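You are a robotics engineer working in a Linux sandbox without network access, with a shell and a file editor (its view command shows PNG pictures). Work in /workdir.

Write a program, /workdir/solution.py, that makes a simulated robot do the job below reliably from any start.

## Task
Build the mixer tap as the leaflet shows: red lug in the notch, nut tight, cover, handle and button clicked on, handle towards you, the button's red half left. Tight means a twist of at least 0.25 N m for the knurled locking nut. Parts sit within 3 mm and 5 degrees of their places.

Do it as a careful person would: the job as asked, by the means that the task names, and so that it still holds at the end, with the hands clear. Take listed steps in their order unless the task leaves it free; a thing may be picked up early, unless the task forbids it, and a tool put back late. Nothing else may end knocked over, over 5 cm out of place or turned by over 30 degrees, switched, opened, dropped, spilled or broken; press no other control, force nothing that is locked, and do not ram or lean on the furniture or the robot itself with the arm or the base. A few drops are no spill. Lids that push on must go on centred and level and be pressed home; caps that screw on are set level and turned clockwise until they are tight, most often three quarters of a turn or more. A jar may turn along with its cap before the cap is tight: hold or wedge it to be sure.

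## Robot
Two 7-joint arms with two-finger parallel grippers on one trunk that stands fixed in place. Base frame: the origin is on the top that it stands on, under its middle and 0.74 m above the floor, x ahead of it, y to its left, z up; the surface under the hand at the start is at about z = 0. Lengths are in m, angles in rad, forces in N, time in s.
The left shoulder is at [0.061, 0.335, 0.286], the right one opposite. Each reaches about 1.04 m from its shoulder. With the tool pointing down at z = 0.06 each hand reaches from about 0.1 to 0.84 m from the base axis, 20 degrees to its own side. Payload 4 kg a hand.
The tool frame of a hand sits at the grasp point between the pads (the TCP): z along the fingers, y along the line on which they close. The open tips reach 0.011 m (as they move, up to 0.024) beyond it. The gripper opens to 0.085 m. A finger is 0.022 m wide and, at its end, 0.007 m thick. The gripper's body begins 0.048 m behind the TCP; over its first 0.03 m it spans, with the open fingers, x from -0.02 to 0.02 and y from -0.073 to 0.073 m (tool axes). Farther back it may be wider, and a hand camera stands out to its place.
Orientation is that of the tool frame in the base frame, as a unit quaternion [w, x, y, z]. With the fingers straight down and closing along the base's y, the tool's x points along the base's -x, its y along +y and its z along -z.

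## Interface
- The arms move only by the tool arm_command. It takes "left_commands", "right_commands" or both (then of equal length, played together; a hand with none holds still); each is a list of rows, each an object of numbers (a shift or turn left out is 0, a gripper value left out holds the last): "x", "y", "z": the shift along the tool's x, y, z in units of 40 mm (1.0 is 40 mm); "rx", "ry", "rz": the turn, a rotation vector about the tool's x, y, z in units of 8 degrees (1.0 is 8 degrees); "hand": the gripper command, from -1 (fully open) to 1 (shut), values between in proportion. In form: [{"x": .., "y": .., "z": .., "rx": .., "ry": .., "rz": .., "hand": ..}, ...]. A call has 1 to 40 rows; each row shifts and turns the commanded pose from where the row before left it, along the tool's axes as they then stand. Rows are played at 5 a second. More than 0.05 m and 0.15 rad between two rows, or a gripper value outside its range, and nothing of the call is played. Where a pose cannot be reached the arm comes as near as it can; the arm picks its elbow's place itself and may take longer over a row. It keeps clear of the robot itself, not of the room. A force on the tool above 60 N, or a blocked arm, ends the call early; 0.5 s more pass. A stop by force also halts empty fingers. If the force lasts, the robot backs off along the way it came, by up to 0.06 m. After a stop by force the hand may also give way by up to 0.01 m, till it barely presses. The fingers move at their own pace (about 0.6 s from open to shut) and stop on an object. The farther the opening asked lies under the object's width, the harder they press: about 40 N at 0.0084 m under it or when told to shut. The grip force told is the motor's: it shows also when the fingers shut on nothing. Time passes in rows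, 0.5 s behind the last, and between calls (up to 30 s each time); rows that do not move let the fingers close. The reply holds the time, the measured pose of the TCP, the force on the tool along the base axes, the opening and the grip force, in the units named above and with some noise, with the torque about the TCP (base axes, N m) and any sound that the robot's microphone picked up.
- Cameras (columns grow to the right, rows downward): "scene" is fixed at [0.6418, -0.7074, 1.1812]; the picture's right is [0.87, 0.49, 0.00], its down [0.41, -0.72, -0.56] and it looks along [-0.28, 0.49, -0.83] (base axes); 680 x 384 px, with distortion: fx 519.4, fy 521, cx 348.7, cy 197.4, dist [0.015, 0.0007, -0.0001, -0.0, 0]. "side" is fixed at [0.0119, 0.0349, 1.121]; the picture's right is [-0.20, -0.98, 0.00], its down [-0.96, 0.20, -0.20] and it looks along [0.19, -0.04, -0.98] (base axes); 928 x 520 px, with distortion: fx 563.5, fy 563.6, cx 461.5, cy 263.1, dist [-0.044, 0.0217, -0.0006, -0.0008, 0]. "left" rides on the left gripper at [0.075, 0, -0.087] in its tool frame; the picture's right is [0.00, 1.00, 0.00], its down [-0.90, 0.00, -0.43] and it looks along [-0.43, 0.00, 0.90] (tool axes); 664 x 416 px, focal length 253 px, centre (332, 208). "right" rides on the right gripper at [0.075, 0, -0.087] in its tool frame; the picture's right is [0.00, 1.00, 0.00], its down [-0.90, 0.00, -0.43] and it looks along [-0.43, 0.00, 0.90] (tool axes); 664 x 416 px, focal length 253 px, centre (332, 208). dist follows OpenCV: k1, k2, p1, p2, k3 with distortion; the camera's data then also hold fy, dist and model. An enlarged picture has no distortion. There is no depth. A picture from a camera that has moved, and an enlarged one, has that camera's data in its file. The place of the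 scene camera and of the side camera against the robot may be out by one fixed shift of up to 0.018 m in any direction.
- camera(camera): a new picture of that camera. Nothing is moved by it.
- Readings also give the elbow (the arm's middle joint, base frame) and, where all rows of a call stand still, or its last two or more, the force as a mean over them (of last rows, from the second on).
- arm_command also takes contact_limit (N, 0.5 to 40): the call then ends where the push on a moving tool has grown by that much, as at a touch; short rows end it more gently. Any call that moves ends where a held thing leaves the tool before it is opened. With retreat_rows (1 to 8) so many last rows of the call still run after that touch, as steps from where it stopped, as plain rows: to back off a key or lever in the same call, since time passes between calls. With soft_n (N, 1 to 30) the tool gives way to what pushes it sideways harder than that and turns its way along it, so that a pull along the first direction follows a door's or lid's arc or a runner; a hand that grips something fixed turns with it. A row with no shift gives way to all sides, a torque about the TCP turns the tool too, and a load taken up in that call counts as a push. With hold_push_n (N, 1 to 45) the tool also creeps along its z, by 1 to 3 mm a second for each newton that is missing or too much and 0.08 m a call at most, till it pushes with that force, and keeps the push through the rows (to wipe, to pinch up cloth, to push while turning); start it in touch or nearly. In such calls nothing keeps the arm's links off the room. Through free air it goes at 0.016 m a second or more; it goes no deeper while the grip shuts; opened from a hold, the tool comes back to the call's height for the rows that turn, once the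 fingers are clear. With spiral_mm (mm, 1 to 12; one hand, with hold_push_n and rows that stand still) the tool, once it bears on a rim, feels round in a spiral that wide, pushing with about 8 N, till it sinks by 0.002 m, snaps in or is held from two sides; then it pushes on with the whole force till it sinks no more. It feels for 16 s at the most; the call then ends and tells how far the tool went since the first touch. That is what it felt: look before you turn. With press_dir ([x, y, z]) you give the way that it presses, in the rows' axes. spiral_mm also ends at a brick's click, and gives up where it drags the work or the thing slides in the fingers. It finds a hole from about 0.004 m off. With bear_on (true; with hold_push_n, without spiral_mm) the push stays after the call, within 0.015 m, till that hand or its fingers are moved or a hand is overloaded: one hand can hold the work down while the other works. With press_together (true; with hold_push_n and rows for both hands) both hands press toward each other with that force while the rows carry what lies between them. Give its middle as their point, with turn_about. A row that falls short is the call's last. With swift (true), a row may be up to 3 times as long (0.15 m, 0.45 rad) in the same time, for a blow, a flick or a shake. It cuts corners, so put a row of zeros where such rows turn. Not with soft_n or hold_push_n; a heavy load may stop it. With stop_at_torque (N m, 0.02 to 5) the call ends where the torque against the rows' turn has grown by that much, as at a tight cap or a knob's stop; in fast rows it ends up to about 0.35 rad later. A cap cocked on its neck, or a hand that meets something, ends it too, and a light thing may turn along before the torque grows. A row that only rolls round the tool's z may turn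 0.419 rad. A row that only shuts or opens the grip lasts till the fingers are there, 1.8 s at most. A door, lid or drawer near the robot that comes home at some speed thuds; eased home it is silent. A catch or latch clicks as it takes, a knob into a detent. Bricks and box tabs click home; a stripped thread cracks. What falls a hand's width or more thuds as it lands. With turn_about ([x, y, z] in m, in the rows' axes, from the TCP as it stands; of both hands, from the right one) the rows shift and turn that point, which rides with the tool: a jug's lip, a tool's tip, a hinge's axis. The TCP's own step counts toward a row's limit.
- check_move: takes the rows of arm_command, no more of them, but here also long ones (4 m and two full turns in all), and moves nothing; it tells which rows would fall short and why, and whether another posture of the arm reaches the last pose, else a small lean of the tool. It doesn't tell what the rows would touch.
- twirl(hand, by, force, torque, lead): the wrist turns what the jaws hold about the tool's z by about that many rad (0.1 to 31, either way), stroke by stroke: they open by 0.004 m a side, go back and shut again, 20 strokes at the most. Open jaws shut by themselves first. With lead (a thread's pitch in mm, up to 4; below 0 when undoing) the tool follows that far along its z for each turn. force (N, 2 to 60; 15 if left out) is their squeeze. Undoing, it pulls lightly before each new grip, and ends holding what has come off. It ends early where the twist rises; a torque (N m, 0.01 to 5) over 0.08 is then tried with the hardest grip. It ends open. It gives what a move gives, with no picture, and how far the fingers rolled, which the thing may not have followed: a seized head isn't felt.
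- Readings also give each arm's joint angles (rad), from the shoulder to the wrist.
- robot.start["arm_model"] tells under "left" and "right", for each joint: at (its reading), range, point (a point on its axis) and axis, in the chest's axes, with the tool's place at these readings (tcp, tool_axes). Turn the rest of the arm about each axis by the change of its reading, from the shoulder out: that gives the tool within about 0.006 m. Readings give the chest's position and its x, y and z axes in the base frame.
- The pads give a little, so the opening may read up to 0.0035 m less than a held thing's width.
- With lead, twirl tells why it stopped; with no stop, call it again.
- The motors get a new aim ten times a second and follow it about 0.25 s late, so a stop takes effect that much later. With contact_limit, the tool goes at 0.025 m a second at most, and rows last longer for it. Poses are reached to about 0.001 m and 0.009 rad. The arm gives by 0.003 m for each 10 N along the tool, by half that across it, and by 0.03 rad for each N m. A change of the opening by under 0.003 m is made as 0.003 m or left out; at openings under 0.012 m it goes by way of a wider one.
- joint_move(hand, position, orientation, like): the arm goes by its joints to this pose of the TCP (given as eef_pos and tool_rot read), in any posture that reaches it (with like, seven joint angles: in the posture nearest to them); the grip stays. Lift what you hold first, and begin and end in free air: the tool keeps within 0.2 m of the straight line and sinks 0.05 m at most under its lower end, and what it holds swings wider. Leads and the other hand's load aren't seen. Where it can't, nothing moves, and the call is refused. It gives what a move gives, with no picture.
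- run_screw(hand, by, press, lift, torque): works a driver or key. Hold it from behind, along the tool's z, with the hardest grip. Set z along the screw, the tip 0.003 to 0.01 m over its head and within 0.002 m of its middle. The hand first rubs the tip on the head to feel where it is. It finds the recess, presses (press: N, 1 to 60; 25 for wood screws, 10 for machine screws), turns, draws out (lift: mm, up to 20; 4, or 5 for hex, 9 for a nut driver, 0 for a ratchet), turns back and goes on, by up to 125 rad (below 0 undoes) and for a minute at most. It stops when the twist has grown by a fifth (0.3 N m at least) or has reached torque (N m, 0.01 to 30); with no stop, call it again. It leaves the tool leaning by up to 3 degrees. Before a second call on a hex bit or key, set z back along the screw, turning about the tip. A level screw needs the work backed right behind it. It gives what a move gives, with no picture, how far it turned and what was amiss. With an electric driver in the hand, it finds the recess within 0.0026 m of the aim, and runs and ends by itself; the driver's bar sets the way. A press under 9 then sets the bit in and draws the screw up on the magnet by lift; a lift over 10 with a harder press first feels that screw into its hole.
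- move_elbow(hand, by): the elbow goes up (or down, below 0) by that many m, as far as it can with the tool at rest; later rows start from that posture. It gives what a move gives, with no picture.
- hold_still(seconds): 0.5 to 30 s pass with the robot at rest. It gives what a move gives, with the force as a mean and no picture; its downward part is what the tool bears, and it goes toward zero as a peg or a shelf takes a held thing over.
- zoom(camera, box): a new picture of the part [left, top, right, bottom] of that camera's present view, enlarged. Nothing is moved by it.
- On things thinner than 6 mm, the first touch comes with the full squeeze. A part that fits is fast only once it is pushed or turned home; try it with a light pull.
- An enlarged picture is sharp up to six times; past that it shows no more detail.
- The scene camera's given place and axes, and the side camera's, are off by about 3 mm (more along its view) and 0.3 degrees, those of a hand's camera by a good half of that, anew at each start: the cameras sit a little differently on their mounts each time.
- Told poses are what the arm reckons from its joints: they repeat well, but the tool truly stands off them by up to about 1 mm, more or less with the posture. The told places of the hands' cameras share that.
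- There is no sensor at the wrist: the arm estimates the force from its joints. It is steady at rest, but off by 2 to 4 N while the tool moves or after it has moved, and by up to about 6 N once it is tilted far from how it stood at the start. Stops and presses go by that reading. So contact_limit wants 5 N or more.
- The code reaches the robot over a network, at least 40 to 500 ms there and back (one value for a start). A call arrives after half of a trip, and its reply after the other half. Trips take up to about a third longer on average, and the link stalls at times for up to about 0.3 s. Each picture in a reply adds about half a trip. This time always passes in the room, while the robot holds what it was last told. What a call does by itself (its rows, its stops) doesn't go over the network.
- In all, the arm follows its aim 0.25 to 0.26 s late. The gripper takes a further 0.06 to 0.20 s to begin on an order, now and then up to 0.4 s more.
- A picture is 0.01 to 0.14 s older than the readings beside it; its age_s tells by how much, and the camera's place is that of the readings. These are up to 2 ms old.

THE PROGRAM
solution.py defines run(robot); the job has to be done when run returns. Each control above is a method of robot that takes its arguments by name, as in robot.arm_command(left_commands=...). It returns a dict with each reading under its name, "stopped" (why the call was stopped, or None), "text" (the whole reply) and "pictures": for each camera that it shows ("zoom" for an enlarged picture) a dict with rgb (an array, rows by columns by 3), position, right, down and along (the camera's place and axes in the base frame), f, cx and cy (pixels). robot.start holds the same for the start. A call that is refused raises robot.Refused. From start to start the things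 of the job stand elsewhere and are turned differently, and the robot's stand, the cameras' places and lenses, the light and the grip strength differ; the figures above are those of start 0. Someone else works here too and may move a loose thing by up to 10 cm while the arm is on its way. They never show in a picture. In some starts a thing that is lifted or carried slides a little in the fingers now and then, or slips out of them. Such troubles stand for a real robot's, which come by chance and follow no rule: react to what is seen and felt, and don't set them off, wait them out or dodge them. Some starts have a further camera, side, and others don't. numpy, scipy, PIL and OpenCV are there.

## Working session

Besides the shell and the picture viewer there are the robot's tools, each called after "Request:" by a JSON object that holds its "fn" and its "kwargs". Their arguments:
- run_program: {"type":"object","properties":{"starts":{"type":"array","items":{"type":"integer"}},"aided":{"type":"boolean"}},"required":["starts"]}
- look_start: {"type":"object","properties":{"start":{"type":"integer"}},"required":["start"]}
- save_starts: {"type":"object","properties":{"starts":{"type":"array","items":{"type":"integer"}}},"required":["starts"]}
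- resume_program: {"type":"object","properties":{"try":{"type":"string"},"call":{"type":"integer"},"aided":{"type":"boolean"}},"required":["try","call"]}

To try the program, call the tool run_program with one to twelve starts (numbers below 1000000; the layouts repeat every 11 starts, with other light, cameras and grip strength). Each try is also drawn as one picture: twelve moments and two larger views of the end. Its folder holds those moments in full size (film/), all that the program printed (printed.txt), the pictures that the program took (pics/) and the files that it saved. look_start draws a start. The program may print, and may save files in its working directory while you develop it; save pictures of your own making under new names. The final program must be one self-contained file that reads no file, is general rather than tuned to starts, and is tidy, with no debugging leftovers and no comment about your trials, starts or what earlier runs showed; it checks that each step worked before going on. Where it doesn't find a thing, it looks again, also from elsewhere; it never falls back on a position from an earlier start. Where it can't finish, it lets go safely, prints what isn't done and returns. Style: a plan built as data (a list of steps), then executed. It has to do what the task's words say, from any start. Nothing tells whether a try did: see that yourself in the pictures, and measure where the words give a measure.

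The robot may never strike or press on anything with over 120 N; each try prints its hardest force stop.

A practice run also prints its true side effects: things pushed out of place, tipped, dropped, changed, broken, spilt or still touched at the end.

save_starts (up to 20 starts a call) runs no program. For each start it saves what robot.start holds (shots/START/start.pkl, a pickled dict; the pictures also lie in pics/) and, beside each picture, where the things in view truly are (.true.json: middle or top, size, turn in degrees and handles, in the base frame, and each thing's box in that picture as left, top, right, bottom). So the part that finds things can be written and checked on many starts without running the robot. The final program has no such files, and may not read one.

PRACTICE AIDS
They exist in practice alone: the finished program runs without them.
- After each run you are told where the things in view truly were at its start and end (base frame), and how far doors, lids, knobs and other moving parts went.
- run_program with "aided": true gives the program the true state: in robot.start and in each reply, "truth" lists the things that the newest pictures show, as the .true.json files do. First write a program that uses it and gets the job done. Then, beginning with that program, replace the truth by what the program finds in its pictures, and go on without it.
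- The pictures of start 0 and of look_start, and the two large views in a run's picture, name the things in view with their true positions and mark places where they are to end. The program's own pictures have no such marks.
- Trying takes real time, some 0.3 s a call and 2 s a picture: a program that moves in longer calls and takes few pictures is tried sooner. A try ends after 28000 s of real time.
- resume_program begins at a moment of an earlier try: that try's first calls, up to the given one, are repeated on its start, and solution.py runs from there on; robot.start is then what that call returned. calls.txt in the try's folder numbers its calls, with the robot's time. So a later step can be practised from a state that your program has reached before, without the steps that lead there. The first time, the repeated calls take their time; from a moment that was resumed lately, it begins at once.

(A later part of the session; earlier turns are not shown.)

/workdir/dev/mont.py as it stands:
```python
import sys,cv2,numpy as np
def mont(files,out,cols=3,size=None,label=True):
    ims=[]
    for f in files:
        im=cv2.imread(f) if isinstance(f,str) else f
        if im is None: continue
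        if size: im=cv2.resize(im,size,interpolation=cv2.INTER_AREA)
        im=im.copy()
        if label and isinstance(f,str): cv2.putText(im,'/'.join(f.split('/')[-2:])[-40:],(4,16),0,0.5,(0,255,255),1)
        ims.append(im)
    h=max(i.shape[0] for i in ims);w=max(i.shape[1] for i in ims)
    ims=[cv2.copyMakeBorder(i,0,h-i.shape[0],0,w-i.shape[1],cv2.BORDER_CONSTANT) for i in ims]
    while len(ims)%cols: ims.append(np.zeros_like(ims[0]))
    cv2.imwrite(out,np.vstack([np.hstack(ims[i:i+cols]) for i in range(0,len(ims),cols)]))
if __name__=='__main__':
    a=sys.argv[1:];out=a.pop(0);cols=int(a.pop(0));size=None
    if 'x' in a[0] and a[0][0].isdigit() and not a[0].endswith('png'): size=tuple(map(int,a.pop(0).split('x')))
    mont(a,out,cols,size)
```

Request:
{"fn": "run_program", "kwargs": {"starts": [7,8,9,10,11,12,13,14]}}

```text
start 7: the program ran to its end; ended at 1855 s after 825 calls; force stops 0; side effects: none; picture: runs/055_start7/film.png
truly, at the start (base frame, m): base gasket middle [0.404, 0.308, 0.016], turned -118.0 degrees; plinth ring middle [0.132, 0.243, 0.007], turned 76.0 degrees; slide ring middle [0.364, 0.232, 0.016], turned -118.0 degrees; swivel spout middle [-0.072, 0.119, 0.025], turned -33.0 degrees; slide ring middle [0.324, 0.156, 0.016], turned -118.0 degrees; valve cartridge middle [0.446, 0.14, 0.036], turned 169.0 degrees; knurled locking nut middle [0.329, 0.354, 0.008], turned -90.0 degrees; dome cover middle [0.071, -0.191, 0.012], turned -142.0 degrees; tap handle middle [0.238, -0.029, 0.017], turned 165.0 degrees; hot and cold button middle [0.098, -0.09, 0.006], turned 118.0 degrees; mixer tap leaflet middle [0.424, -0.089, 0.133], turned -136.0 degrees; ring rest middle [0.364, 0.232, 0.007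], turned -118.0 degrees
truly, at the end (base frame, m): base gasket middle [0.181, 0.102, 0.032], turned 113.0 degrees; plinth ring middle [0.18, 0.103, 0.041], turned 150.0 degrees; slide ring middle [0.309, 0.258, 0.002], turned -155.0 degrees; swivel spout middle [0.126, 0.158, 0.086], turned -136.0 degrees; slide ring middle [0.18, 0.103, 0.049], turned -91.0 degrees; valve cartridge middle [0.179, 0.103, 0.116], turned -135.0 degrees; knurled locking nut middle [0.18, 0.102, 0.115], turned -170.0 degrees; dome cover middle [0.18, 0.102, 0.12], turned 109.0 degrees; tap handle middle [0.156, 0.126, 0.153], turned -136.0 degrees; hot and cold button middle [0.101, 0.015, 0.006], turned -71.0 degrees; prop block middle [-0.069, -0.105, 0.017], turned -135.0 degrees; mixer tap leaflet middle [0.424, -0.089, 0.133], turned -136.0 degrees; hose carton middle [0.12, -0.502, 0.025], turned -140.0 degrees
FUMBLE gasket [ 45.  43. 175.] w 0.0
gasket on the body: fumbled
FUMBLE plinth ring [-17.  47. 134.] w 0.0461
plinth ring on the gasket: fumbled
FUMBLE slide ring [ -0.  -0. 135.] w 0.04
upper slide ring on: fumbled
FUMBLE cartridge [248.  34.  85.] w 0.0
cartridge in, its red lug in the notch: fumbled
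FUMBLE dome cover [-101. -273.   84.] w 0.0461
dome cover clicked on: fumbled
FUMBLE button [-38. -89. 162.] w 0.0077
button clicked on, red half left: fumbled
button clicked on, red half left: the fingers met something on their way to the button
button clicked on, red half left: the fingers met something on their way to the button
button clicked on, red half left: the fingers met something on their way to the button
button clicked on, red half left: the fingers met something on their way to the button
button clicked on, red half left: the fingers met something on their way to the button
button clicked on, red half left: the fingers met something on their way to the button
button clicked on, red half left: the fingers met something on their way to the button
button clicked on, red half left: the fingers met something on their way to the button
button clicked on, red half left: the fingers met something on their way to the button
Not done: button clicked on, red half left

start 8: the program ran to its end; ended at 2369 s after 997 calls; force stops 0; side effects: mt plinth on the floor; picture: runs/055_start8/film.png
truly, at the start (base frame, m): base gasket middle [0.214, 0.234, 0.016], turned -91.0 degrees; plinth ring middle [0.412, 0.079, 0.007], turned 0.0 degrees; slide ring middle [0.213, 0.148, 0.016], turned -91.0 degrees; swivel spout middle [0.083, -0.157, 0.025], turned -178.0 degrees; slide ring middle [0.212, 0.062, 0.016], turned -91.0 degrees; valve cartridge middle [0.294, 0.062, 0.036], turned 72.0 degrees; knurled locking nut middle [0.147, -0.017, 0.008], turned 103.0 degrees; dome cover middle [0.278, -0.321, 0.012], turned -118.0 degrees; tap handle middle [0.345, -0.195, 0.017], turned -155.0 degrees; hot and cold button middle [0.417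, -0.357, 0.006], turned -107.0 degrees; mixer tap leaflet middle [0.588, -0.047, 0.133], turned -82.0 degrees; ring rest middle [0.213, 0.148, 0.007], turned -91.0 degrees
truly, at the end (base frame, m): base gasket middle [0.255, -0.1, 0.032], turned -45.0 degrees; plinth ring middle [-3.103, 1.127, -0.711], turned -9.0 degrees; slide ring middle [0.215, 0.147, 0.016], turned -90.0 degrees; swivel spout middle [0.083, -0.157, 0.025], turned -178.0 degrees; slide ring middle [0.214, 0.06, 0.016], turned -90.0 degrees; valve cartridge middle [0.294, 0.062, 0.036], turned 72.0 degrees; knurled locking nut middle [0.147, -0.017, 0.008], turned 103.0 degrees; dome cover middle [0.278, -0.321, 0.012], turned -118.0 degrees; tap handle middle [0.345, -0.195, 0.017], turned -155.0 degrees; hot and cold button middle [0.417, -0.357, 0.006], turned -107.0 degrees; prop block middle [0.225, -0.423, 0.017], turned -90.0 degrees; tap carton middle [0.63, 0.37, 0.035], turned -86.0 degrees
FUMBLE gasket [-41. 332.  41.] w 0.0
gasket on the body: fumbled
gasket on the body: the gasket sits 80 mm high and -0 degrees round
FUMBLE plinth ring [  1.   1. 134.] w 0.0464
plinth ring on the gasket: fumbled
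plinth ring on the gasket: the plinth ring isn't to be seen on the tap
plinth ring on the gasket: the plinth ring isn't in the fingers
plinth ring on the gasket: the plinth ring isn't in the fingers
plinth ring on the gasket: not found: plinth ring
Not done: plinth ring on the gasket; lower slide ring on; room made for the spout; spout on; upper slide ring on; cartridge in, its red lug in the notch; nut tight; spout towards the robot; dome cover clicked on; handle clicked on, towards the robot; button clicked on, red half left

start 9: the program ran to its end; ended at 1580 s after 687 calls; force stops 0; side effects: none; picture: runs/055_start9/film.png
truly, at the start (base frame, m): base gasket middle [0.17, 0.272, 0.016], turned -77.0 degrees; plinth ring middle [0.115, -0.091, 0.007], turned -124.0 degrees; slide ring middle [0.189, 0.188, 0.016], turned -77.0 degrees; swivel spout middle [0.222, -0.285, 0.025], turned 15.0 degrees; slide ring middle [0.208, 0.104, 0.016], turned -77.0 degrees; valve cartridge middle [0.107, 0.022, 0.036], turned -150.0 degrees; knurled locking nut middle [0.317, 0.183, 0.008], turned 71.0 degrees; dome cover middle [0.411, -0.333, 0.012], turned -119.0 degrees; tap handle middle [0.312, -0.291, 0.017], turned 2.0 degrees; hot and cold button middle [0.367, -0.241, 0.006], turned -15.0 degrees; mixer tap leaflet middle [0.503, -0.03, 0.133], turned -87.0 degrees; tap carton middle [0.63, 0.37, 0.035], turned -86.0 degrees; ring rest middle [0.189, 0.188, 0.007], turned -77.0 degrees
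truly, at the end (base frame, m): base gasket middle [0.254, -0.1, 0.032], turned -75.0 degrees; plinth ring middle [0.256, -0.1, 0.041], turned -60.0 degrees; slide ring middle [0.255, -0.1, 0.049], turned -58.0 degrees; swivel spout middle [0.177, -0.098, 0.087], turned -92.0 degrees; slide ring middle [0.254, -0.1, 0.105], turned -91.0 degrees; valve cartridge middle [0.253, -0.1, 0.116], turned -89.0 degrees; knurled locking nut middle [0.255, -0.1, 0.115], turned 87.0 degrees; dome cover middle [0.255, -0.1, 0.12], turned -76.0 degrees; tap handle middle [0.22, -0.101, 0.153], turned -88.0 degrees; hot and cold button middle [0.255, -0.1, 0.164], turned -90.0 degrees; mixer tap leaflet middle [0.503, -0.03, 0.133], turned -87.0 degrees; ring rest middle [0.191, 0.19, 0.007], turned -76.0 degrees; prop block middle [0.225, -0.423, 0.017], turned -90.0 degrees
FUMBLE gasket [ -1.  -1. 123.] w 0.0
gasket on the body: fumbled
gasket on the body: the gasket isn't to be seen on the tap
FUMBLE spout [-38. -76. 129.] w 0.0404
spout on: fumbled
FUMBLE dome cover [ 103. -156.   94.] w 0.046
dome cover clicked on: fumbled
FUMBLE button [ 112. -140.   28.] w 0.008
button clicked on, red half left: fumbled
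The tap is built.

start 10: the program ran to its end; ended at 1206 s after 530 calls; force stops 0; side effects: none; picture: runs/055_start10/film.png
truly, at the start (base frame, m): base gasket middle [0.255, 0.562, 0.016], turned -58.0 degrees; plinth ring middle [0.407, 0.288, 0.007], turned 74.0 degrees; slide ring middle [0.3, 0.489, 0.016], turned -58.0 degrees; swivel spout middle [0.195, 0.16, 0.036], turned 25.0 degrees; slide ring middle [0.344, 0.416, 0.016], turned -58.0 degrees; valve cartridge middle [0.073, 0.448, 0.036], turned -72.0 degrees; knurled locking nut middle [0.051, 0.224, 0.008], turned 114.0 degrees; dome cover middle [0.289, 0.01, 0.012], turned 171.0 degrees; tap handle middle [0.391, 0.168, 0.017], turned 129.0 degrees; hot and cold button middle [0.419, 0.073, 0.006], turned -150.0 degrees; mixer tap leaflet middle [0.566, 0.234, 0.133], turned -91.0 degrees; prop block middle [0.225, -0.123, 0.017], turned -90.0 degrees; ring rest middle [0.3, 0.489, 0.007], turned -58.0 degrees; tap carton middle [0.63, 0.67, 0.035], turned -86.0 degrees
truly, at the end (base frame, m): base gasket middle [0.254, 0.2, 0.032], turned 113.0 degrees; plinth ring middle [0.255, 0.2, 0.041], turned 93.0 degrees; slide ring middle [0.322, 0.491, 0.016], turned 153.0 degrees; swivel spout middle [0.195, 0.16, 0.036], turned 25.0 degrees; slide ring middle [0.353, 0.417, 0.012], turned -57.0 degrees; valve cartridge middle [0.073, 0.448, 0.036], turned -72.0 degrees; knurled locking nut middle [0.051, 0.224, 0.008], turned 114.0 degrees; dome cover middle [0.289, 0.01, 0.012], turned 171.0 degrees; tap handle middle [0.391, 0.168, 0.017], turned 129.0 degrees; hot and cold button middle [0.419, 0.073, 0.006], turned -150.0 degrees; ring rest middle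 [0.311, 0.508, 0.007], turned -49.0 degrees; mixer tap leaflet middle [0.566, 0.234, 0.133], turned -91.0 degrees
FUMBLE gasket [ -2. 362.  34.] w 0.0
gasket on the body: fumbled
FUMBLE plinth ring [102.  58. 116.] w 0.0464
plinth ring on the gasket: fumbled
lower slide ring on: the fingers met something on their way to the slide ring
lower slide ring on: the fingers met something on their way to the slide ring
lower slide ring on: the fingers met something on their way to the slide ring
lower slide ring on: the fingers met something on their way to the slide ring
lower slide ring on: the fingers met something on their way to the slide ring
lower slide ring on: the fingers met something on their way to the slide ring
lower slide ring on: the fingers met something on their way to the slide ring
lower slide ring on: the fingers met something on their way to the slide ring
lower slide ring on: the fingers met something on their way to the slide ring
lower slide ring on: the fingers met something on their way to the slide ring
Not done: lower slide ring on; room made for the spout; spout on; upper slide ring on; cartridge in, its red lug in the notch; nut tight; spout towards the robot; dome cover clicked on; handle clicked on, towards the robot; button clicked on, red half left

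start 11: the program ran to its end; ended at 941 s after 486 calls; force stops 0; side effects: none; picture: runs/055_start11/film.png
truly, at the start (base frame, m): base gasket middle [0.3, 0.277, 0.016], turned -103.0 degrees; plinth ring middle [0.454, 0.182, 0.007], turned -124.0 degrees; slide ring middle [0.281, 0.193, 0.016], turned -103.0 degrees; swivel spout middle [0.135, -0.094, 0.025], turned 175.0 degrees; slide ring middle [0.262, 0.109, 0.016], turned -103.0 degrees; valve cartridge middle [0.385, -0.094, 0.036], turned 128.0 degrees; knurled locking nut middle [0.179, 0.221, 0.008], turned -7.0 degrees; dome cover middle [0.334, -0.371, 0.012], turned 140.0 degrees; tap handle middle [0.205, -0.274, 0.017], turned 72.0 degrees; hot and cold button middle [0.342, -0.294, 0.006], turned -140.0 degrees; tap carton middle [0.63, 0.37, 0.035], turned -86.0 degrees; mixer tap leaflet middle [0.596, -0.152, 0.133], turned -97.0 degrees; ring rest middle [0.281, 0.193, 0.007], turned -103.0 degrees
truly, at the end (base frame, m): base gasket middle [0.255, -0.101, 0.032], turned -46.0 degrees; plinth ring middle [0.255, -0.1, 0.041], turned -138.0 degrees; slide ring middle [0.255, -0.1, 0.049], turned -164.0 degrees; swivel spout middle [0.177, -0.101, 0.086], turned -89.0 degrees; slide ring middle [0.254, -0.1, 0.105], turned -146.0 degrees; valve cartridge middle [0.254, -0.1, 0.116], turned -90.0 degrees; knurled locking nut middle [0.255, -0.1, 0.115], turned -95.0 degrees; dome cover middle [0.255, -0.1, 0.12], turned -161.0 degrees; tap handle middle [0.221, -0.1, 0.153], turned -90.0 degrees; hot and cold button middle [0.256, -0.1, 0.164], turned -90.0 degrees; mixer tap leaflet middle [0.596, -0.152, 0.133], turned -97.0 degrees; prop block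 middle [0.225, -0.423, 0.017], turned -90.0 degrees; ring rest middle [0.283, 0.194, 0.007], turned -101.0 degrees
FUMBLE plinth ring [ 38.  55. 136.] w 0.0461
plinth ring on the gasket: fumbled
FUMBLE nut [-34. 151. 116.] w 0.0376
nut tight: fumbled
FUMBLE handle [ -83. -165.   20.] w 0.0284
handle clicked on, towards the robot: fumbled
The tap is built.

start 12: the program ran to its end; ended at 975 s after 488 calls; force stops 0; side effects: none; picture: runs/055_start12/film.png
truly, at the start (base frame, m): base gasket middle [0.168, 0.331, 0.016], turned -85.0 degrees; plinth ring middle [0.076, 0.201, 0.007], turned -134.0 degrees; slide ring middle [0.175, 0.245, 0.016], turned -85.0 degrees; swivel spout middle [0.372, -0.063, 0.025], turned -178.0 degrees; slide ring middle [0.183, 0.16, 0.016], turned -85.0 degrees; valve cartridge middle [0.252, 0.268, 0.036], turned -156.0 degrees; knurled locking nut middle [0.305, 0.115, 0.008], turned -144.0 degrees; dome cover middle [0.295, -0.397, 0.012], turned -138.0 degrees; tap handle middle [0.18, -0.289, 0.017], turned 110.0 degrees; hot and cold button middle [0.416, -0.338, 0.006], turned -84.0 degrees; mixer tap leaflet middle [0.543, -0.056, 0.133], turned -98.0 degrees; tap carton middle [0.58, 0.42, 0.035], turned -86.0 degrees; ring rest middle [0.175, 0.245, 0.007], turned -85.0 degrees
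truly, at the end (base frame, m): base gasket middle [0.205, -0.05, 0.032], turned -42.0 degrees; plinth ring middle [0.205, -0.05, 0.041], turned -166.0 degrees; slide ring middle [0.206, -0.05, 0.049], turned -151.0 degrees; swivel spout middle [0.127, -0.051, 0.087], turned -89.0 degrees; slide ring middle [0.205, -0.051, 0.104], turned -61.0 degrees; valve cartridge middle [0.204, -0.05, 0.116], turned -90.0 degrees; knurled locking nut middle [0.205, -0.05, 0.115], turned -177.0 degrees; dome cover middle [0.205, -0.05, 0.12], turned -62.0 degrees; tap handle middle [0.171, -0.05, 0.153], turned -91.0 degrees; hot and cold button middle [0.206, -0.05, 0.164], turned -90.0 degrees; mixer tap leaflet middle [0.543, -0.056, 0.133], turned -98.0 degrees; ring rest middle [0.175, 0.244, 0.007], turned -84.0 degrees; prop block middle [0.175, -0.373, 0.017], turned -90.0 degrees
FUMBLE gasket [-32. 328.  84.] w 0.0
gasket on the body: fumbled
FUMBLE plinth ring [-61. 117. 111.] w 0.046
plinth ring on the gasket: fumbled
FUMBLE slide ring [  0.  -1. 135.] w 0.0406
lower slide ring on: fumbled
FUMBLE button [ 211. -289.   35.] w 0.007
button clicked on, red half left: fumbled
The tap is built.

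start 13: the program ran to its end; ended at 1431 s after 792 calls; force stops 0; side effects: none; picture: runs/055_start13/film.png
truly, at the start (base frame, m): base gasket middle [0.237, 0.341, 0.016], turned -94.0 degrees; plinth ring middle [0.321, 0.293, 0.007], turned -143.0 degrees; slide ring middle [0.231, 0.255, 0.016], turned -94.0 degrees; swivel spout middle [0.105, -0.189, 0.025], turned -102.0 degrees; slide ring middle [0.224, 0.17, 0.016], turned -94.0 degrees; valve cartridge middle [0.136, -0.012, 0.036], turned -70.0 degrees; knurled locking nut middle [0.013, 0.151, 0.008], turned -5.0 degrees; dome cover middle [0.329, -0.289, 0.012], turned 167.0 degrees; tap handle middle [0.337, -0.177, 0.017], turned 97.0 degrees; hot and cold button middle [0.4, -0.307, 0.006], turned 163.0 degrees; mixer tap leaflet middle [0.518, 0.094, 0.133], turned -85.0 degrees; ring rest middle [0.231, 0.255, 0.007], turned -94.0 degrees; tap carton middle [0.63, 0.47, 0.035], turned -86.0 degrees
truly, at the end (base frame, m): base gasket middle [0.255, 0.0, 0.032], turned 161.0 degrees; plinth ring middle [0.255, 0.0, 0.041], turned 170.0 degrees; slide ring middle [0.255, 0.0, 0.049], turned -72.0 degrees; swivel spout middle [0.177, 0.0, 0.086], turned -90.0 degrees; slide ring middle [0.255, 0.0, 0.105], turned -90.0 degrees; valve cartridge middle [0.254, 0.0, 0.116], turned -90.0 degrees; knurled locking nut middle [0.255, 0.0, 0.115], turned -27.0 degrees; dome cover middle [0.255, 0.0, 0.12], turned -143.0 degrees; tap handle middle [0.221, 0.0, 0.153], turned -89.0 degrees; hot and cold button middle [0.255, 0.0, 0.164], turned -90.0 degrees; mixer tap leaflet middle [0.518, 0.094, 0.133], turned -85.0 degrees; ring rest middle [0.23, 0.256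, 0.007], turned -94.0 degrees; prop block middle [0.225, -0.323, 0.017], turned -90.0 degrees
FUMBLE gasket [ -3.  45. 135.] w 0.0
gasket on the body: fumbled
plinth ring on the gasket: the part slipped out of the fingers
room made for the spout: the part slipped out of the fingers
FUMBLE nut [-205.  101.   35.] w 0.038
nut tight: fumbled
FUMBLE button [ 144. -307.   28.] w 0.0079
button clicked on, red half left: fumbled
The tap is built.

start 14: the program ran to its end; ended at 1634 s after 731 calls; force stops 0; side effects: none; picture: runs/055_start14/film.png
truly, at the start (base frame, m): base gasket middle [0.139, 0.23, 0.016], turned -74.0 degrees; plinth ring middle [0.397, 0.176, 0.007], turned -11.0 degrees; slide ring middle [0.163, 0.148, 0.016], turned -74.0 degrees; swivel spout middle [0.17, -0.101, 0.036], turned 37.0 degrees; slide ring middle [0.187, 0.065, 0.016], turned -74.0 degrees; valve cartridge middle [0.366, -0.124, 0.036], turned 90.0 degrees; knurled locking nut middle [0.433, 0.277, 0.008], turned 148.0 degrees; dome cover middle [0.415, -0.37, 0.012], turned -163.0 degrees; tap handle middle [0.293, -0.286, 0.017], turned -90.0 degrees; hot and cold button middle [0.393, -0.281, 0.006], turned 3.0 degrees; mixer tap leaflet middle [0.572, -0.181, 0.133], turned -91.0 degrees; tap carton middle [0.63, 0.37, 0.035], turned -86.0 degrees; ring rest middle [0.163, 0.148, 0.007], turned -74.0 degrees
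truly, at the end (base frame, m): base gasket middle [0.255, -0.1, 0.032], turned 30.0 degrees; plinth ring middle [0.256, -0.1, 0.041], turned -8.0 degrees; slide ring middle [0.254, -0.101, 0.105], turned -146.0 degrees; swivel spout middle [0.177, -0.1, 0.086], turned -90.0 degrees; slide ring middle [0.256, -0.1, 0.049], turned -93.0 degrees; valve cartridge middle [0.254, -0.1, 0.116], turned -90.0 degrees; knurled locking nut middle [0.255, -0.1, 0.115], turned 69.0 degrees; dome cover middle [0.255, -0.1, 0.12], turned -58.0 degrees; tap handle middle [0.221, -0.1, 0.153], turned -89.0 degrees; hot and cold button middle [0.256, -0.1, 0.164], turned -90.0 degrees; mixer tap leaflet middle [0.572, -0.181, 0.133], turned -91.0 degrees; ring rest middle [0.156, 0.14, 0.007], turned -74.0 degrees; prop block middle [0.225, -0.423, 0.017], turned -90.0 degrees
FUMBLE gasket [-56. 153. 100.] w 0.0
gasket on the body: fumbled
gasket on the body: the fingers met something on their way to the gasket
gasket on the body: the fingers met something on their way to the gasket
gasket on the body: the fingers met something on their way to the gasket
gasket on the body: the fingers met something on their way to the gasket
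gasket on the body: the fingers met something on their way to the gasket
gasket on the body: the fingers met something on their way to the gasket
gasket on the body: the fingers met something on their way to the gasket
FUMBLE slide ring [-56. 112. 114.] w 0.0403
lower slide ring on: fumbled
FUMBLE handle [ 29. -74. 163.] w 0.0285
handle clicked on, towards the robot: fumbled
The tap is built.
```

```bash
cd /workdir; sed -n '/FUMBLE slide/,/=== 9/p' runs/055_start7/log.txt | cut -c1-200 | head -24; echo ......; sed -n '/FUMBLE button/,$p' runs/055_start7/log.txt | cut -c1-200 | grep -v "f..._lying" | sed -n '1,75p'
```

```text
!! FUMBLE slide ring [ -0.  -0. 135.] w 0.04
!! upper slide ring on: fumbled
   #308 t594 r arm_c1 [-0.6] p[178.8  99.6 150.9] F[-0.6  0.8 -1.5] w67.8 
   #309 t594 r arm_c1  p[178.5  99.7 168.9] F[ 0.  -0.1 -1. ] w67.8 
    f054_seated_slide q 0.51 xyz [178.97 103.21  99.77] head 133.9 z [-7.8 -0.1] | d [-0.9  0.8 -1.6] 7.9deg
  inspect slide ring -1.6 mm -0.0 deg
=== 8 cartridge in, its red lug in the notch (call 310, t 594, real 680)
   #311 t598 r arm_c5  p[179.5  99.3 291.1] F[-0.8  0.5 -0.6] w67.8 
   #313 t604 r joint0  p[446.2 137.5 289.7] F[-0.6  0.1 -1.4] w67.8 
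  take right cost 0.45 yaw 163 lean 0 swivel -0.00
   #315 t606 r arm_c1 [0.41] p[446.  137.8 289.9] F[-0.4  0.3 -1.4] w25.0 
   #316 t608 r arm_c4  p[446.8 137.9 152. ] F[ 0.2  0.6 -0.5] w25.0 
    f055_lying_cartridge q 0.53 xyz [445.19 138.22  -0.11] head 78.8 z [-0. -0.] | d [-1.   0.2 -0.1] 6.1deg
   #318 t610 r arm_c3  p[445.4 138.3 100. ] F[-1.2 -0.3 -0.5] w25.0 
    f056_still_cartridge q 0.79 d [-0.2 -0.  -0.1]
   #320 t611 r arm_c5 {'contact_limit': 6} p[444.9 137.7  81.3] F[-0.3  0.4 -0.3] w25.0 
   #321 t612 r arm_c1 [1.0] p[445.1 137.8  81.6] F[-0.6 -0.2 -0.5] w9.3 
   #322 t614 r arm_c5  p[445.4 138.3 116.6] F[ 0.1  2.  -2. ] w9.0 
   #324 t616 r arm_c3 [0.6] p[428.3 136.3 167.7] F[ 0.5 -0.2 -0.6] w16.6 
   #325 t617 r arm_c1 [1.0] p[427.9 136.4 166.9] F[ 0.3  0.  -0.6] w0.0 
!! FUMBLE cartridge [248.  34.  85.] w 0.0
!! cartridge in, its red lug in the notch: fumbled
   #326 t618 r arm_c1 [0.41] p[428.  136.4 166.9] F[ 0.3  0.  -0.7] w25.0 
   #327 t620 r arm_c5  p[428.5 136.1 289.7] F[-0.4  0.5 -1.4] w25.0 
......
!! FUMBLE button [-38. -89. 162.] w 0.0077
!! button clicked on, red half left: fumbled
   #536 t1099 l arm_c1 [0.15] p[142.2  13.6 187.5] F[0.4 1.8 0. ] w36.5 
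   #537 t1101 l arm_c5  p[142.3  14.1 290.2] F[-0.4  1.7  0.1] w36.5 
   #539 t1105 l joint0  p[142.2  13.5 359.4] F[ 0.5  1.5 -1.3] w36.5 
  take left cost 0.08 yaw 5 lean 0 swivel 0.00
   #541 t1107 l arm_c1 [-1.0] p[142.2  13.4 359.7] F[ 0.7  0.1 -0.4] w85.1 
  odd spots [[102.0, 17.0], [182.0, 28.0]]
   #550 t1120 l joint0  p[102.2  16.6 289.9] F[ 0.6  1.2 -0.4] w85.1 
  take left cost -1.36 yaw 65 lean 0 swivel 0.00
   #552 t1121 l arm_c5  p[101.9  17.1 140.1] F[1.2 0.  0.4] w85.1 
   #554 t1125 l arm_c13  p[101.5  17.  139.9] F[-0.9  2.2  0.5] w85.1 
   #556 t1128 l arm_c13  p[101.7  16.8 139.3] F[3.1 0.4 0.5] w85.1 
    f089_tumbled_button q 0.69 spot [102.  17.   0.] xyz [101.  16.  12.] tilt 180 100s
  examine True askew
   #558 t1160 l arm_c6  p[102.2  17.2 289.8] F[1.4 1.8 1.3] w85.1 
   #559 t1164 r joint0  p[ 276.  -409.3  370. ] F[ 0.1  1.8 -2. ] w85.1 
   #561 t1171 l joint0  p[129.5 -35.3 289.8] F[0.3 0.6 2.4] w85.1 
  take left cost 20.70 yaw -60 lean 40 swivel 0.00
   #563 t1173 l arm_c1 [0.15] p[129.5 -35.3 289.8] F[0.4 0.6 2.4] w36.5 
   #564 t1175 l arm_c7  p[130.3 -34.5  76.7] F[-0.8 -0.4  1. ] w36.5 
   #565 t1176 l arm_c2  p[122.2 -20.8  57.9] F[-0.4 -0.8  1.8] w36.5 
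   #566 t1182 l arm_c25 {'contact_limit': 6} p[110.    0.6  24.8] F[ 0.8 -1.   1.4] w36.5 stopped in row 25 (left hand): TOUCH
   #567 t1183 l arm_c2  p[123.1 -21.3  55.5] F[1.  0.4 1.7] w36.5 
!! button clicked on, red half left: the fingers met something on their way to the button
   #568 t1186 l arm_c10  p[122.6 -21.8 290.7] F[0.7 0.5 2.6] w36.5 
   #570 t1190 l joint0  p[100.9  15.7 360.5] F[1.7 1.5 0.4] w36.5 
  take left cost 0.09 yaw 9 lean 0 swivel 0.00
   #572 t1192 l arm_c1 [-1.0] p[100.9  15.6 360.4] F[2.  1.5 0.4] w85.1 
  odd spots [[101.0, 18.0], [-145.0, 36.0]]
   #581 t1207 l joint0  p[100.8  18.2 290.4] F[1.3 1.2 1.3] w85.1 
  take left cost -1.35 yaw 65 lean 0 swivel 0.00
   #583 t1208 l arm_c5  p[101.3  18.5 139.4] F[0.5 1.8 1.6] w85.1 
   #585 t1212 l arm_c13  p[101.1  18.3 140.1] F[1.9 0.9 1.5] w85.1 
   #587 t1216 l arm_c13  p[101.5  18.3 139.6] F[2.2 0.5 0.8] w85.1 
    f093_tumbled_button q 0.67 spot [101.  18.   0.] xyz [101.  16.  11.] tilt 180 55s
  examine True askew
   #589 t1248 l arm_c6  p[101.   17.9 290. ] F[1.8 0.6 0.5] w85.1 
   #591 t1255 l joint0  p[129.7 -34.7 289.7] F[0.6 1.3 1.8] w85.1 
  take left cost 20.93 yaw -60 lean 40 swivel 0.00
   #593 t1257 l arm_c1 [0.15] p[129.7 -34.9 289.6] F[0.6 1.2 1.8] w36.5 
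   #594 t1259 l arm_c7  p[129.8 -34.3  75.7] F[0.9 1.2 2.3] w36.5 
   #595 t1260 l arm_c2  p[122.8 -20.7  57.1] F[ 0.7 -0.7  2.3] w36.5 
   #596 t1261 l arm_c1  p[121.7 -21.1  57.4] F[ 0.9 -0.4  2.7] w36.5 
   #597 t1266 l arm_c25 {'contact_limit': 6} p[110.2   0.   24.8] F[0.  0.7 3.1] w36.5 stopped in row 25 (left hand): TOUCH
   #598 t1267 l arm_c2  p[122.9 -21.9  55.4] F[0.6 1.1 0.3] w36.5 
!! button clicked on, red half left: the fingers met something on their way to the button
   #599 t1270 l arm_c10  p[122.1 -22.2 289.7] F[ 0.1 -0.9  2. ] w36.5 
   #601 t1275 l joint0  p[101.4  15.6 359.4] F[1.9 1.5 0. ] w36.5 
  take left cost 0.09 yaw 9 lean 0 swivel 0.00
   #603 t1277 l arm_c1 [-1.0] p[101.4  15.6 359.5] F[1.9 1.5 0. ] w85.1 
  odd spots [[103.0, 18.0], [94.0, 86.0]]
   #612 t1290 l joint0  p[102.9  17.6 290.2] F[0.7 0.4 1. ] w85.1 
  take left cost -1.35 yaw 65 lean 0 swivel 0.00
   #614 t1292 l arm_c5  p[103.   17.8 139.6] F[1.3 0.8 0.3] w85.1 
   #616 t1295 l arm_c13  p[102.6  17.9 140. ] F[0.5 2.2 0.3] w85.1 
   #618 t1299 l arm_c13  p[102.7  17.7 140.2] F[ 0.3  1.4 -0.2] w85.1 
    f097_tumbled_button q 0.71 spot [103.  18.   0.] xyz [101.  16.  11.] tilt 180 42s
  examine True askew
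   #620 t1331 l arm_c6  p[102.8  17.5 289.8] F[1.3 1.6 0.6] w85.1 
   #622 t1338 l joint0  p[131.3 -35.  289.7] F[-0.2  1.8  3.1] w85.1 
  take left cost 21.18 yaw -59 lean 40 swivel 0.00
   #624 t1340 l arm_c1 [0.15] p[131.2 -35.  289.5] F[-0.2  1.8  3.1] w35.5 
   #625 t1342 l arm_c7  p[129.9 -34.2  75.7] F[ 0.2 -0.1  3.1] w35.5 
   #626 t1343 l arm_c2  p[122.  -20.7  56.6] F[ 0.5 -0.3  1.4] w35.5 
   #627 t1348 l arm_c25 {'contact_limit': 6} p[110.1  -0.2  24.9] F[0.4 0.8 3.3] w35.5 stopped in row 23 (left hand): TOUCH
   #628 t1349 l arm_c2  p[123.  -22.5  55.5] F[ 0.2 -0.8  2.4] w35.5 
!! button clicked on, red half left: the fingers met something on their way to the button
   #629 t1352 l arm_c10  p[124.  -21.5 290.3] F[0.6 1.5 1.9] w35.5 
   #631 t1357 l joint0  p[101.1  16.5 359.8] F[1.1 1.3 0.8] w35.5 
  take left cost 0.09 yaw 9 lean 0 swivel 0.00
   #633 t1359 l arm_c1 [-1.0] p[101.2  16.4 359.7] F[1.1 1.2 0.8] w84.8 
  odd spots [[103.0, 18.0], [-144.0, 36.0]]
   #642 t1372 l joint0  p[103.   18.5 289.9] F[ 0.  -0.2  1. ] w84.8 
  take left cost -1.35 yaw 65 lean 0 swivel 0.00
```

```bash
cd /workdir && python3 dev/mont.py my/m.png 2 runs/055_start7/f054_seated_slide.jpg runs/055_start7/f089_tumbled_button.jpg; sed -n '/FUMBLE plinth/,/not found/p' runs/055_start8/log.txt | cut -c1-170 | grep -v "f..._lying" | head -90
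```

```text
!! FUMBLE plinth ring [  1.   1. 134.] w 0.0464
!! plinth ring on the gasket: fumbled
   #206 t322 l arm_c1 [-0.74] p[255.6 -98.4 155.1] F[ 0.9  1.9 -0.2] w74.5 heard: thud
   #207 t323 l arm_c1  p[255.3 -97.9 168.7] F[-1.  -0.4 -2. ] w74.5 heard: thud
    f035_seated_plinth q 0.30 xyz [256.11 -97.19  34.3 ] head 179.1 z [-9.3 -9.3] | d [ 0.3  1.4 -0. ] 13.3deg
   #209 t327 l arm_c5  p[256.  -97.4 290.4] F[-0.7  0.9 -3.6] w74.5 
   #211 t331 l joint0  p[256.  -98.3 290. ] F[ 0.   0.9 -0.8] w74.5 
  take left cost 0.07 yaw -105 lean 0 swivel 0.00
   #213 t332 l arm_c1 [-1.0] p[256.  -98.3 289.9] F[ 0.2  0.8 -0.8] w85.0 
   #214 t333 l arm_c3  p[256.3 -98.7 199.6] F[ 1.1  0.2 -0.6] w85.0 
   #215 t334 l arm_c1  p[255.7 -98.2 179.3] F[-0.3 -1.  -1.2] w85.0 
    f036_seated_plinth q 0.29 xyz [255.26 -98.1   36.03] head 179.7 z [ -1.3 -10.5] | d [-0.5  0.4  1.7] 10.6deg
   #217 t338 l arm_c5  p[255.8 -98.4 290.9] F[ 0.2  1.2 -3.7] w85.0 
   #219 t342 l joint0  p[255.7 -98.3 289.5] F[-0.1 -2.3 -1.6] w85.0 
  take left cost 0.07 yaw -45 lean 0 swivel 0.00
   #221 t343 l arm_c1 [-1.0] p[255.8 -98.2 289.6] F[-0.3 -2.1 -1.7] w85.0 
   #222 t344 l arm_c3  p[256.  -99.  199.7] F[-0.8 -0.9 -1.3] w85.0 
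   #223 t345 l arm_c1  p[256.  -98.5 179.3] F[ 0.6  0.6 -0.6] w85.0 
    f037_seated_plinth q 0.32 xyz [256.69 -99.67  34.89] head -179.6 z [ 5.9 -7.2] | d [ 0.9 -1.1  0.6] 9.4deg
!! plinth ring on the gasket: the plinth ring isn't to be seen on the tap
   #225 t348 l arm_c5  p[255.8 -98.5 289.9] F[-0.1 -1.5 -0.5] w85.0 
   #227 t350 l joint0  p[254.9 -99.6 360.3] F[ 0.8  0.3 -2.1] w85.0 
  take left cost 0.03 yaw -21 lean 0 swivel 0.00
  odd spots [[199.0, -53.0], [102.0, -104.0]]
   #237 t374 l joint0  p[198.6 -52.3 289.6] F[ 0.7 -0.4 -0.1] w85.0 
  take left cost -1.56 yaw 5 lean 0 swivel 0.00
   #239 t375 l arm_c6  p[198.8 -52.6  99.9] F[-2.4 -1.3 -1.1] w85.0 
   #241 t379 l arm_c13  p[199.  -52.6  99.3] F[ 1.4  0.1 -1.5] w85.0 
   #243 t382 l arm_c13  p[198.5 -52.5  99.2] F[-0.2  0.1  0.5] w85.0 
    f038_tumbled_plinth q 0.00 spot [199. -53.   0.]  39s
  examine False 
   #245 t404 l arm_c8  p[199.2 -52.7 289.9] F[ 1.1 -0.4 -0.4] w85.0 
   #247 t410 l joint0  p[ 101.6 -104.1  289.8] F[ 0.7  0.7 -2.8] w85.0 
  take left cost -1.70 yaw 65 lean 0 swivel 0.00
   #249 t412 l arm_c6  p[ 101.4 -104.3   99.7] F[-0.3  1.  -0.3] w85.0 
   #251 t416 l arm_c13  p[ 101.7 -104.3  100. ] F[1.1 0.7 0.1] w85.0 
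   #253 t419 l arm_c13  p[ 101.5 -104.2  100. ] F[ 0.7  0.7 -0.2] w85.0 
    f039_tumbled_plinth q 0.27 spot [ 102. -104.    0.] xyz [  96. -122.   52.] tilt 72 57s
  examine False 
   #255 t442 l arm_c8  p[ 102.  -103.8  289.6] F[ 0.6  0.7 -0.4] w85.0 
   #257 t452 l joint0  p[255.3 -99.5 289.8] F[ 1.3  1.5 -2. ] w85.0 
  take left cost -1.64 yaw 80 lean 0 swivel 0.00
   #259 t453 l arm_c4  p[255.4 -99.4 182.6] F[-0.1 -0.2 -1. ] w85.0 
   #261 t457 l arm_c13  p[254.9 -99.1 182.9] F[-0.7  1.6 -1.9] w85.0 
   #263 t460 l arm_c13  p[255.4 -99.6 183.5] F[ 1.9  0.5 -2.2] w85.0 
    f040_tumbled_plinth q 0.00 spot [255. -99.  83.]  34s
  examine False 
   #265 t482 l arm_c5  p[254.3 -99.5 290.1] F[0.7 1.  0.1] w85.0 
   #266 t486 l joint0  p[144.6 182.8 370.2] F[-0.1 -0.2 -2.3] w85.0 
   #268 t489 r joint0  p[254.5 -99.  359.5] F[ 0.1 -2.1  0.9] w85.0 
  take right cost 0.05 yaw 159 lean 0 swivel -0.00
  odd spots [[412.0, -449.0], [200.0, -62.0]]
   #278 t509 r joint0  p[ 412.5 -449.3  290. ] F[-1.4  0.8 -1.2] w85.0 
  take right cost -1.64 yaw 125 lean 0 swivel -0.00
   #280 t511 r arm_c6  p[ 412.4 -448.5   99.2] F[-0.2 -1.1  2.1] w85.0 
   #282 t514 r arm_c13  p[ 412.6 -449.3  100. ] F[ 0.1  0.5 -0.3] w85.0 
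   #284 t518 r arm_c13  p[ 412.4 -448.8   99.9] F[-1.1  0.4 -0.8] w85.0 
    f041_tumbled_plinth q 0.00 spot [ 412. -449.    0.]  38s
  examine False 
   #286 t539 r arm_c8  p[ 411.9 -448.8  290.1] F[-0.6  0.2 -0.7] w85.0 
   #288 t545 r joint0  p[ 249.9 -140.3  360.3] F[ 0.8 -1.3 -2. ] w85.0 
  take right cost 0.11 yaw 180 lean 0 swivel -0.00
  odd spots [[205.0, -44.0], [202.0, -147.0]]
   #297 t559 r joint0  p[ 190.2 -439.2  369.8] F[ 0.7  1.5 -0.6] w85.0 
   #299 t567 l joint0  p[ 201.8 -147.1  290. ] F[ 0.2  0.1 -1.1] w85.0 
  take left cost -1.09 yaw 95 lean 0 swivel 0.45
   #301 t569 l arm_c6  p[ 201.9 -146.6   99.4] F[0.6 1.  1.7] w85.0 
   #303 t572 l arm_c13  p[ 201.5 -146.8   99.7] F[ 1.5 -0.4 -2.3] w85.0 
   #305 t576 l arm_c13  p[ 201.9 -147.2   99.8] F[ 1.   2.5 -0.4] w85.0 
    f042_tumbled_plinth q 0.27 spot [ 202. -147.    0.] xyz [ 213. -136.   33.] tilt 91 48s
  examine False 
   #307 t596 l arm_c8  p[ 202.  -146.7  289.4] F[ 1.1  0.8 -2.7] w85.0 
   #309 t600 l joint0  p[ 250.  -140.1  360.5] F[ 2.9  1.3 -3.5] w85.0 
  take left cost 0.07 yaw 0 lean 0 swivel 0.00
  odd spots [[199.0, -58.0], [108.0, -109.0]]
   #319 t613 l joint0  p[250.   50.  359.9] F[ 0.3 -0.1 -0.6] w85.0 
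  take left cost 0.08 yaw 90 lean 0 swivel 0.00
  odd spots [[224.0, -16.0], [304.0, -34.0]]
   #329 t637 l joint0  p[223.7 -16.  290.4] F[1.3 1.4 0. ] w85.0 
  take left cost -1.61 yaw 80 lean 0 swivel 0.00
   #331 t639 l arm_c6  p[224.  -16.6 100. ] F[ 1.   1.1 -1.1] w85.0 
   #333 t642 l arm_c13  p[223.5 -16.2  99.7] F[ 0.3 -0.4 -0.8] w85.0 
   #335 t646 l arm_c13  p[223.6 -16.5 100.2] F[ 0.5  0.  -0.7] w85.0 
    f043_tumbled_plinth q 0.24 spot [224. -16.   0.] xyz [251. -26.  50.] tilt 84 54s
  examine False 
   #337 t672 l arm_c8  p[223.3 -15.8 289.5] F[-1.2  2.2 -1.6] w85.0 
   #339 t682 l joint0  p[304.4 -33.7 290.2] F[-1.3 -0.8 -1.6] w85.0 
  take left cost -1.63 yaw 95 lean 0 swivel 0.00
   #341 t684 l arm_c6  p[304.  -33.5  98.9] F[ 1.   0.  -0.6] w85.0 
   #343 t687 l arm_c13  p[304.4 -34.   99.9] F[ 0.6 -0.1 -2.3] w85.0 
```

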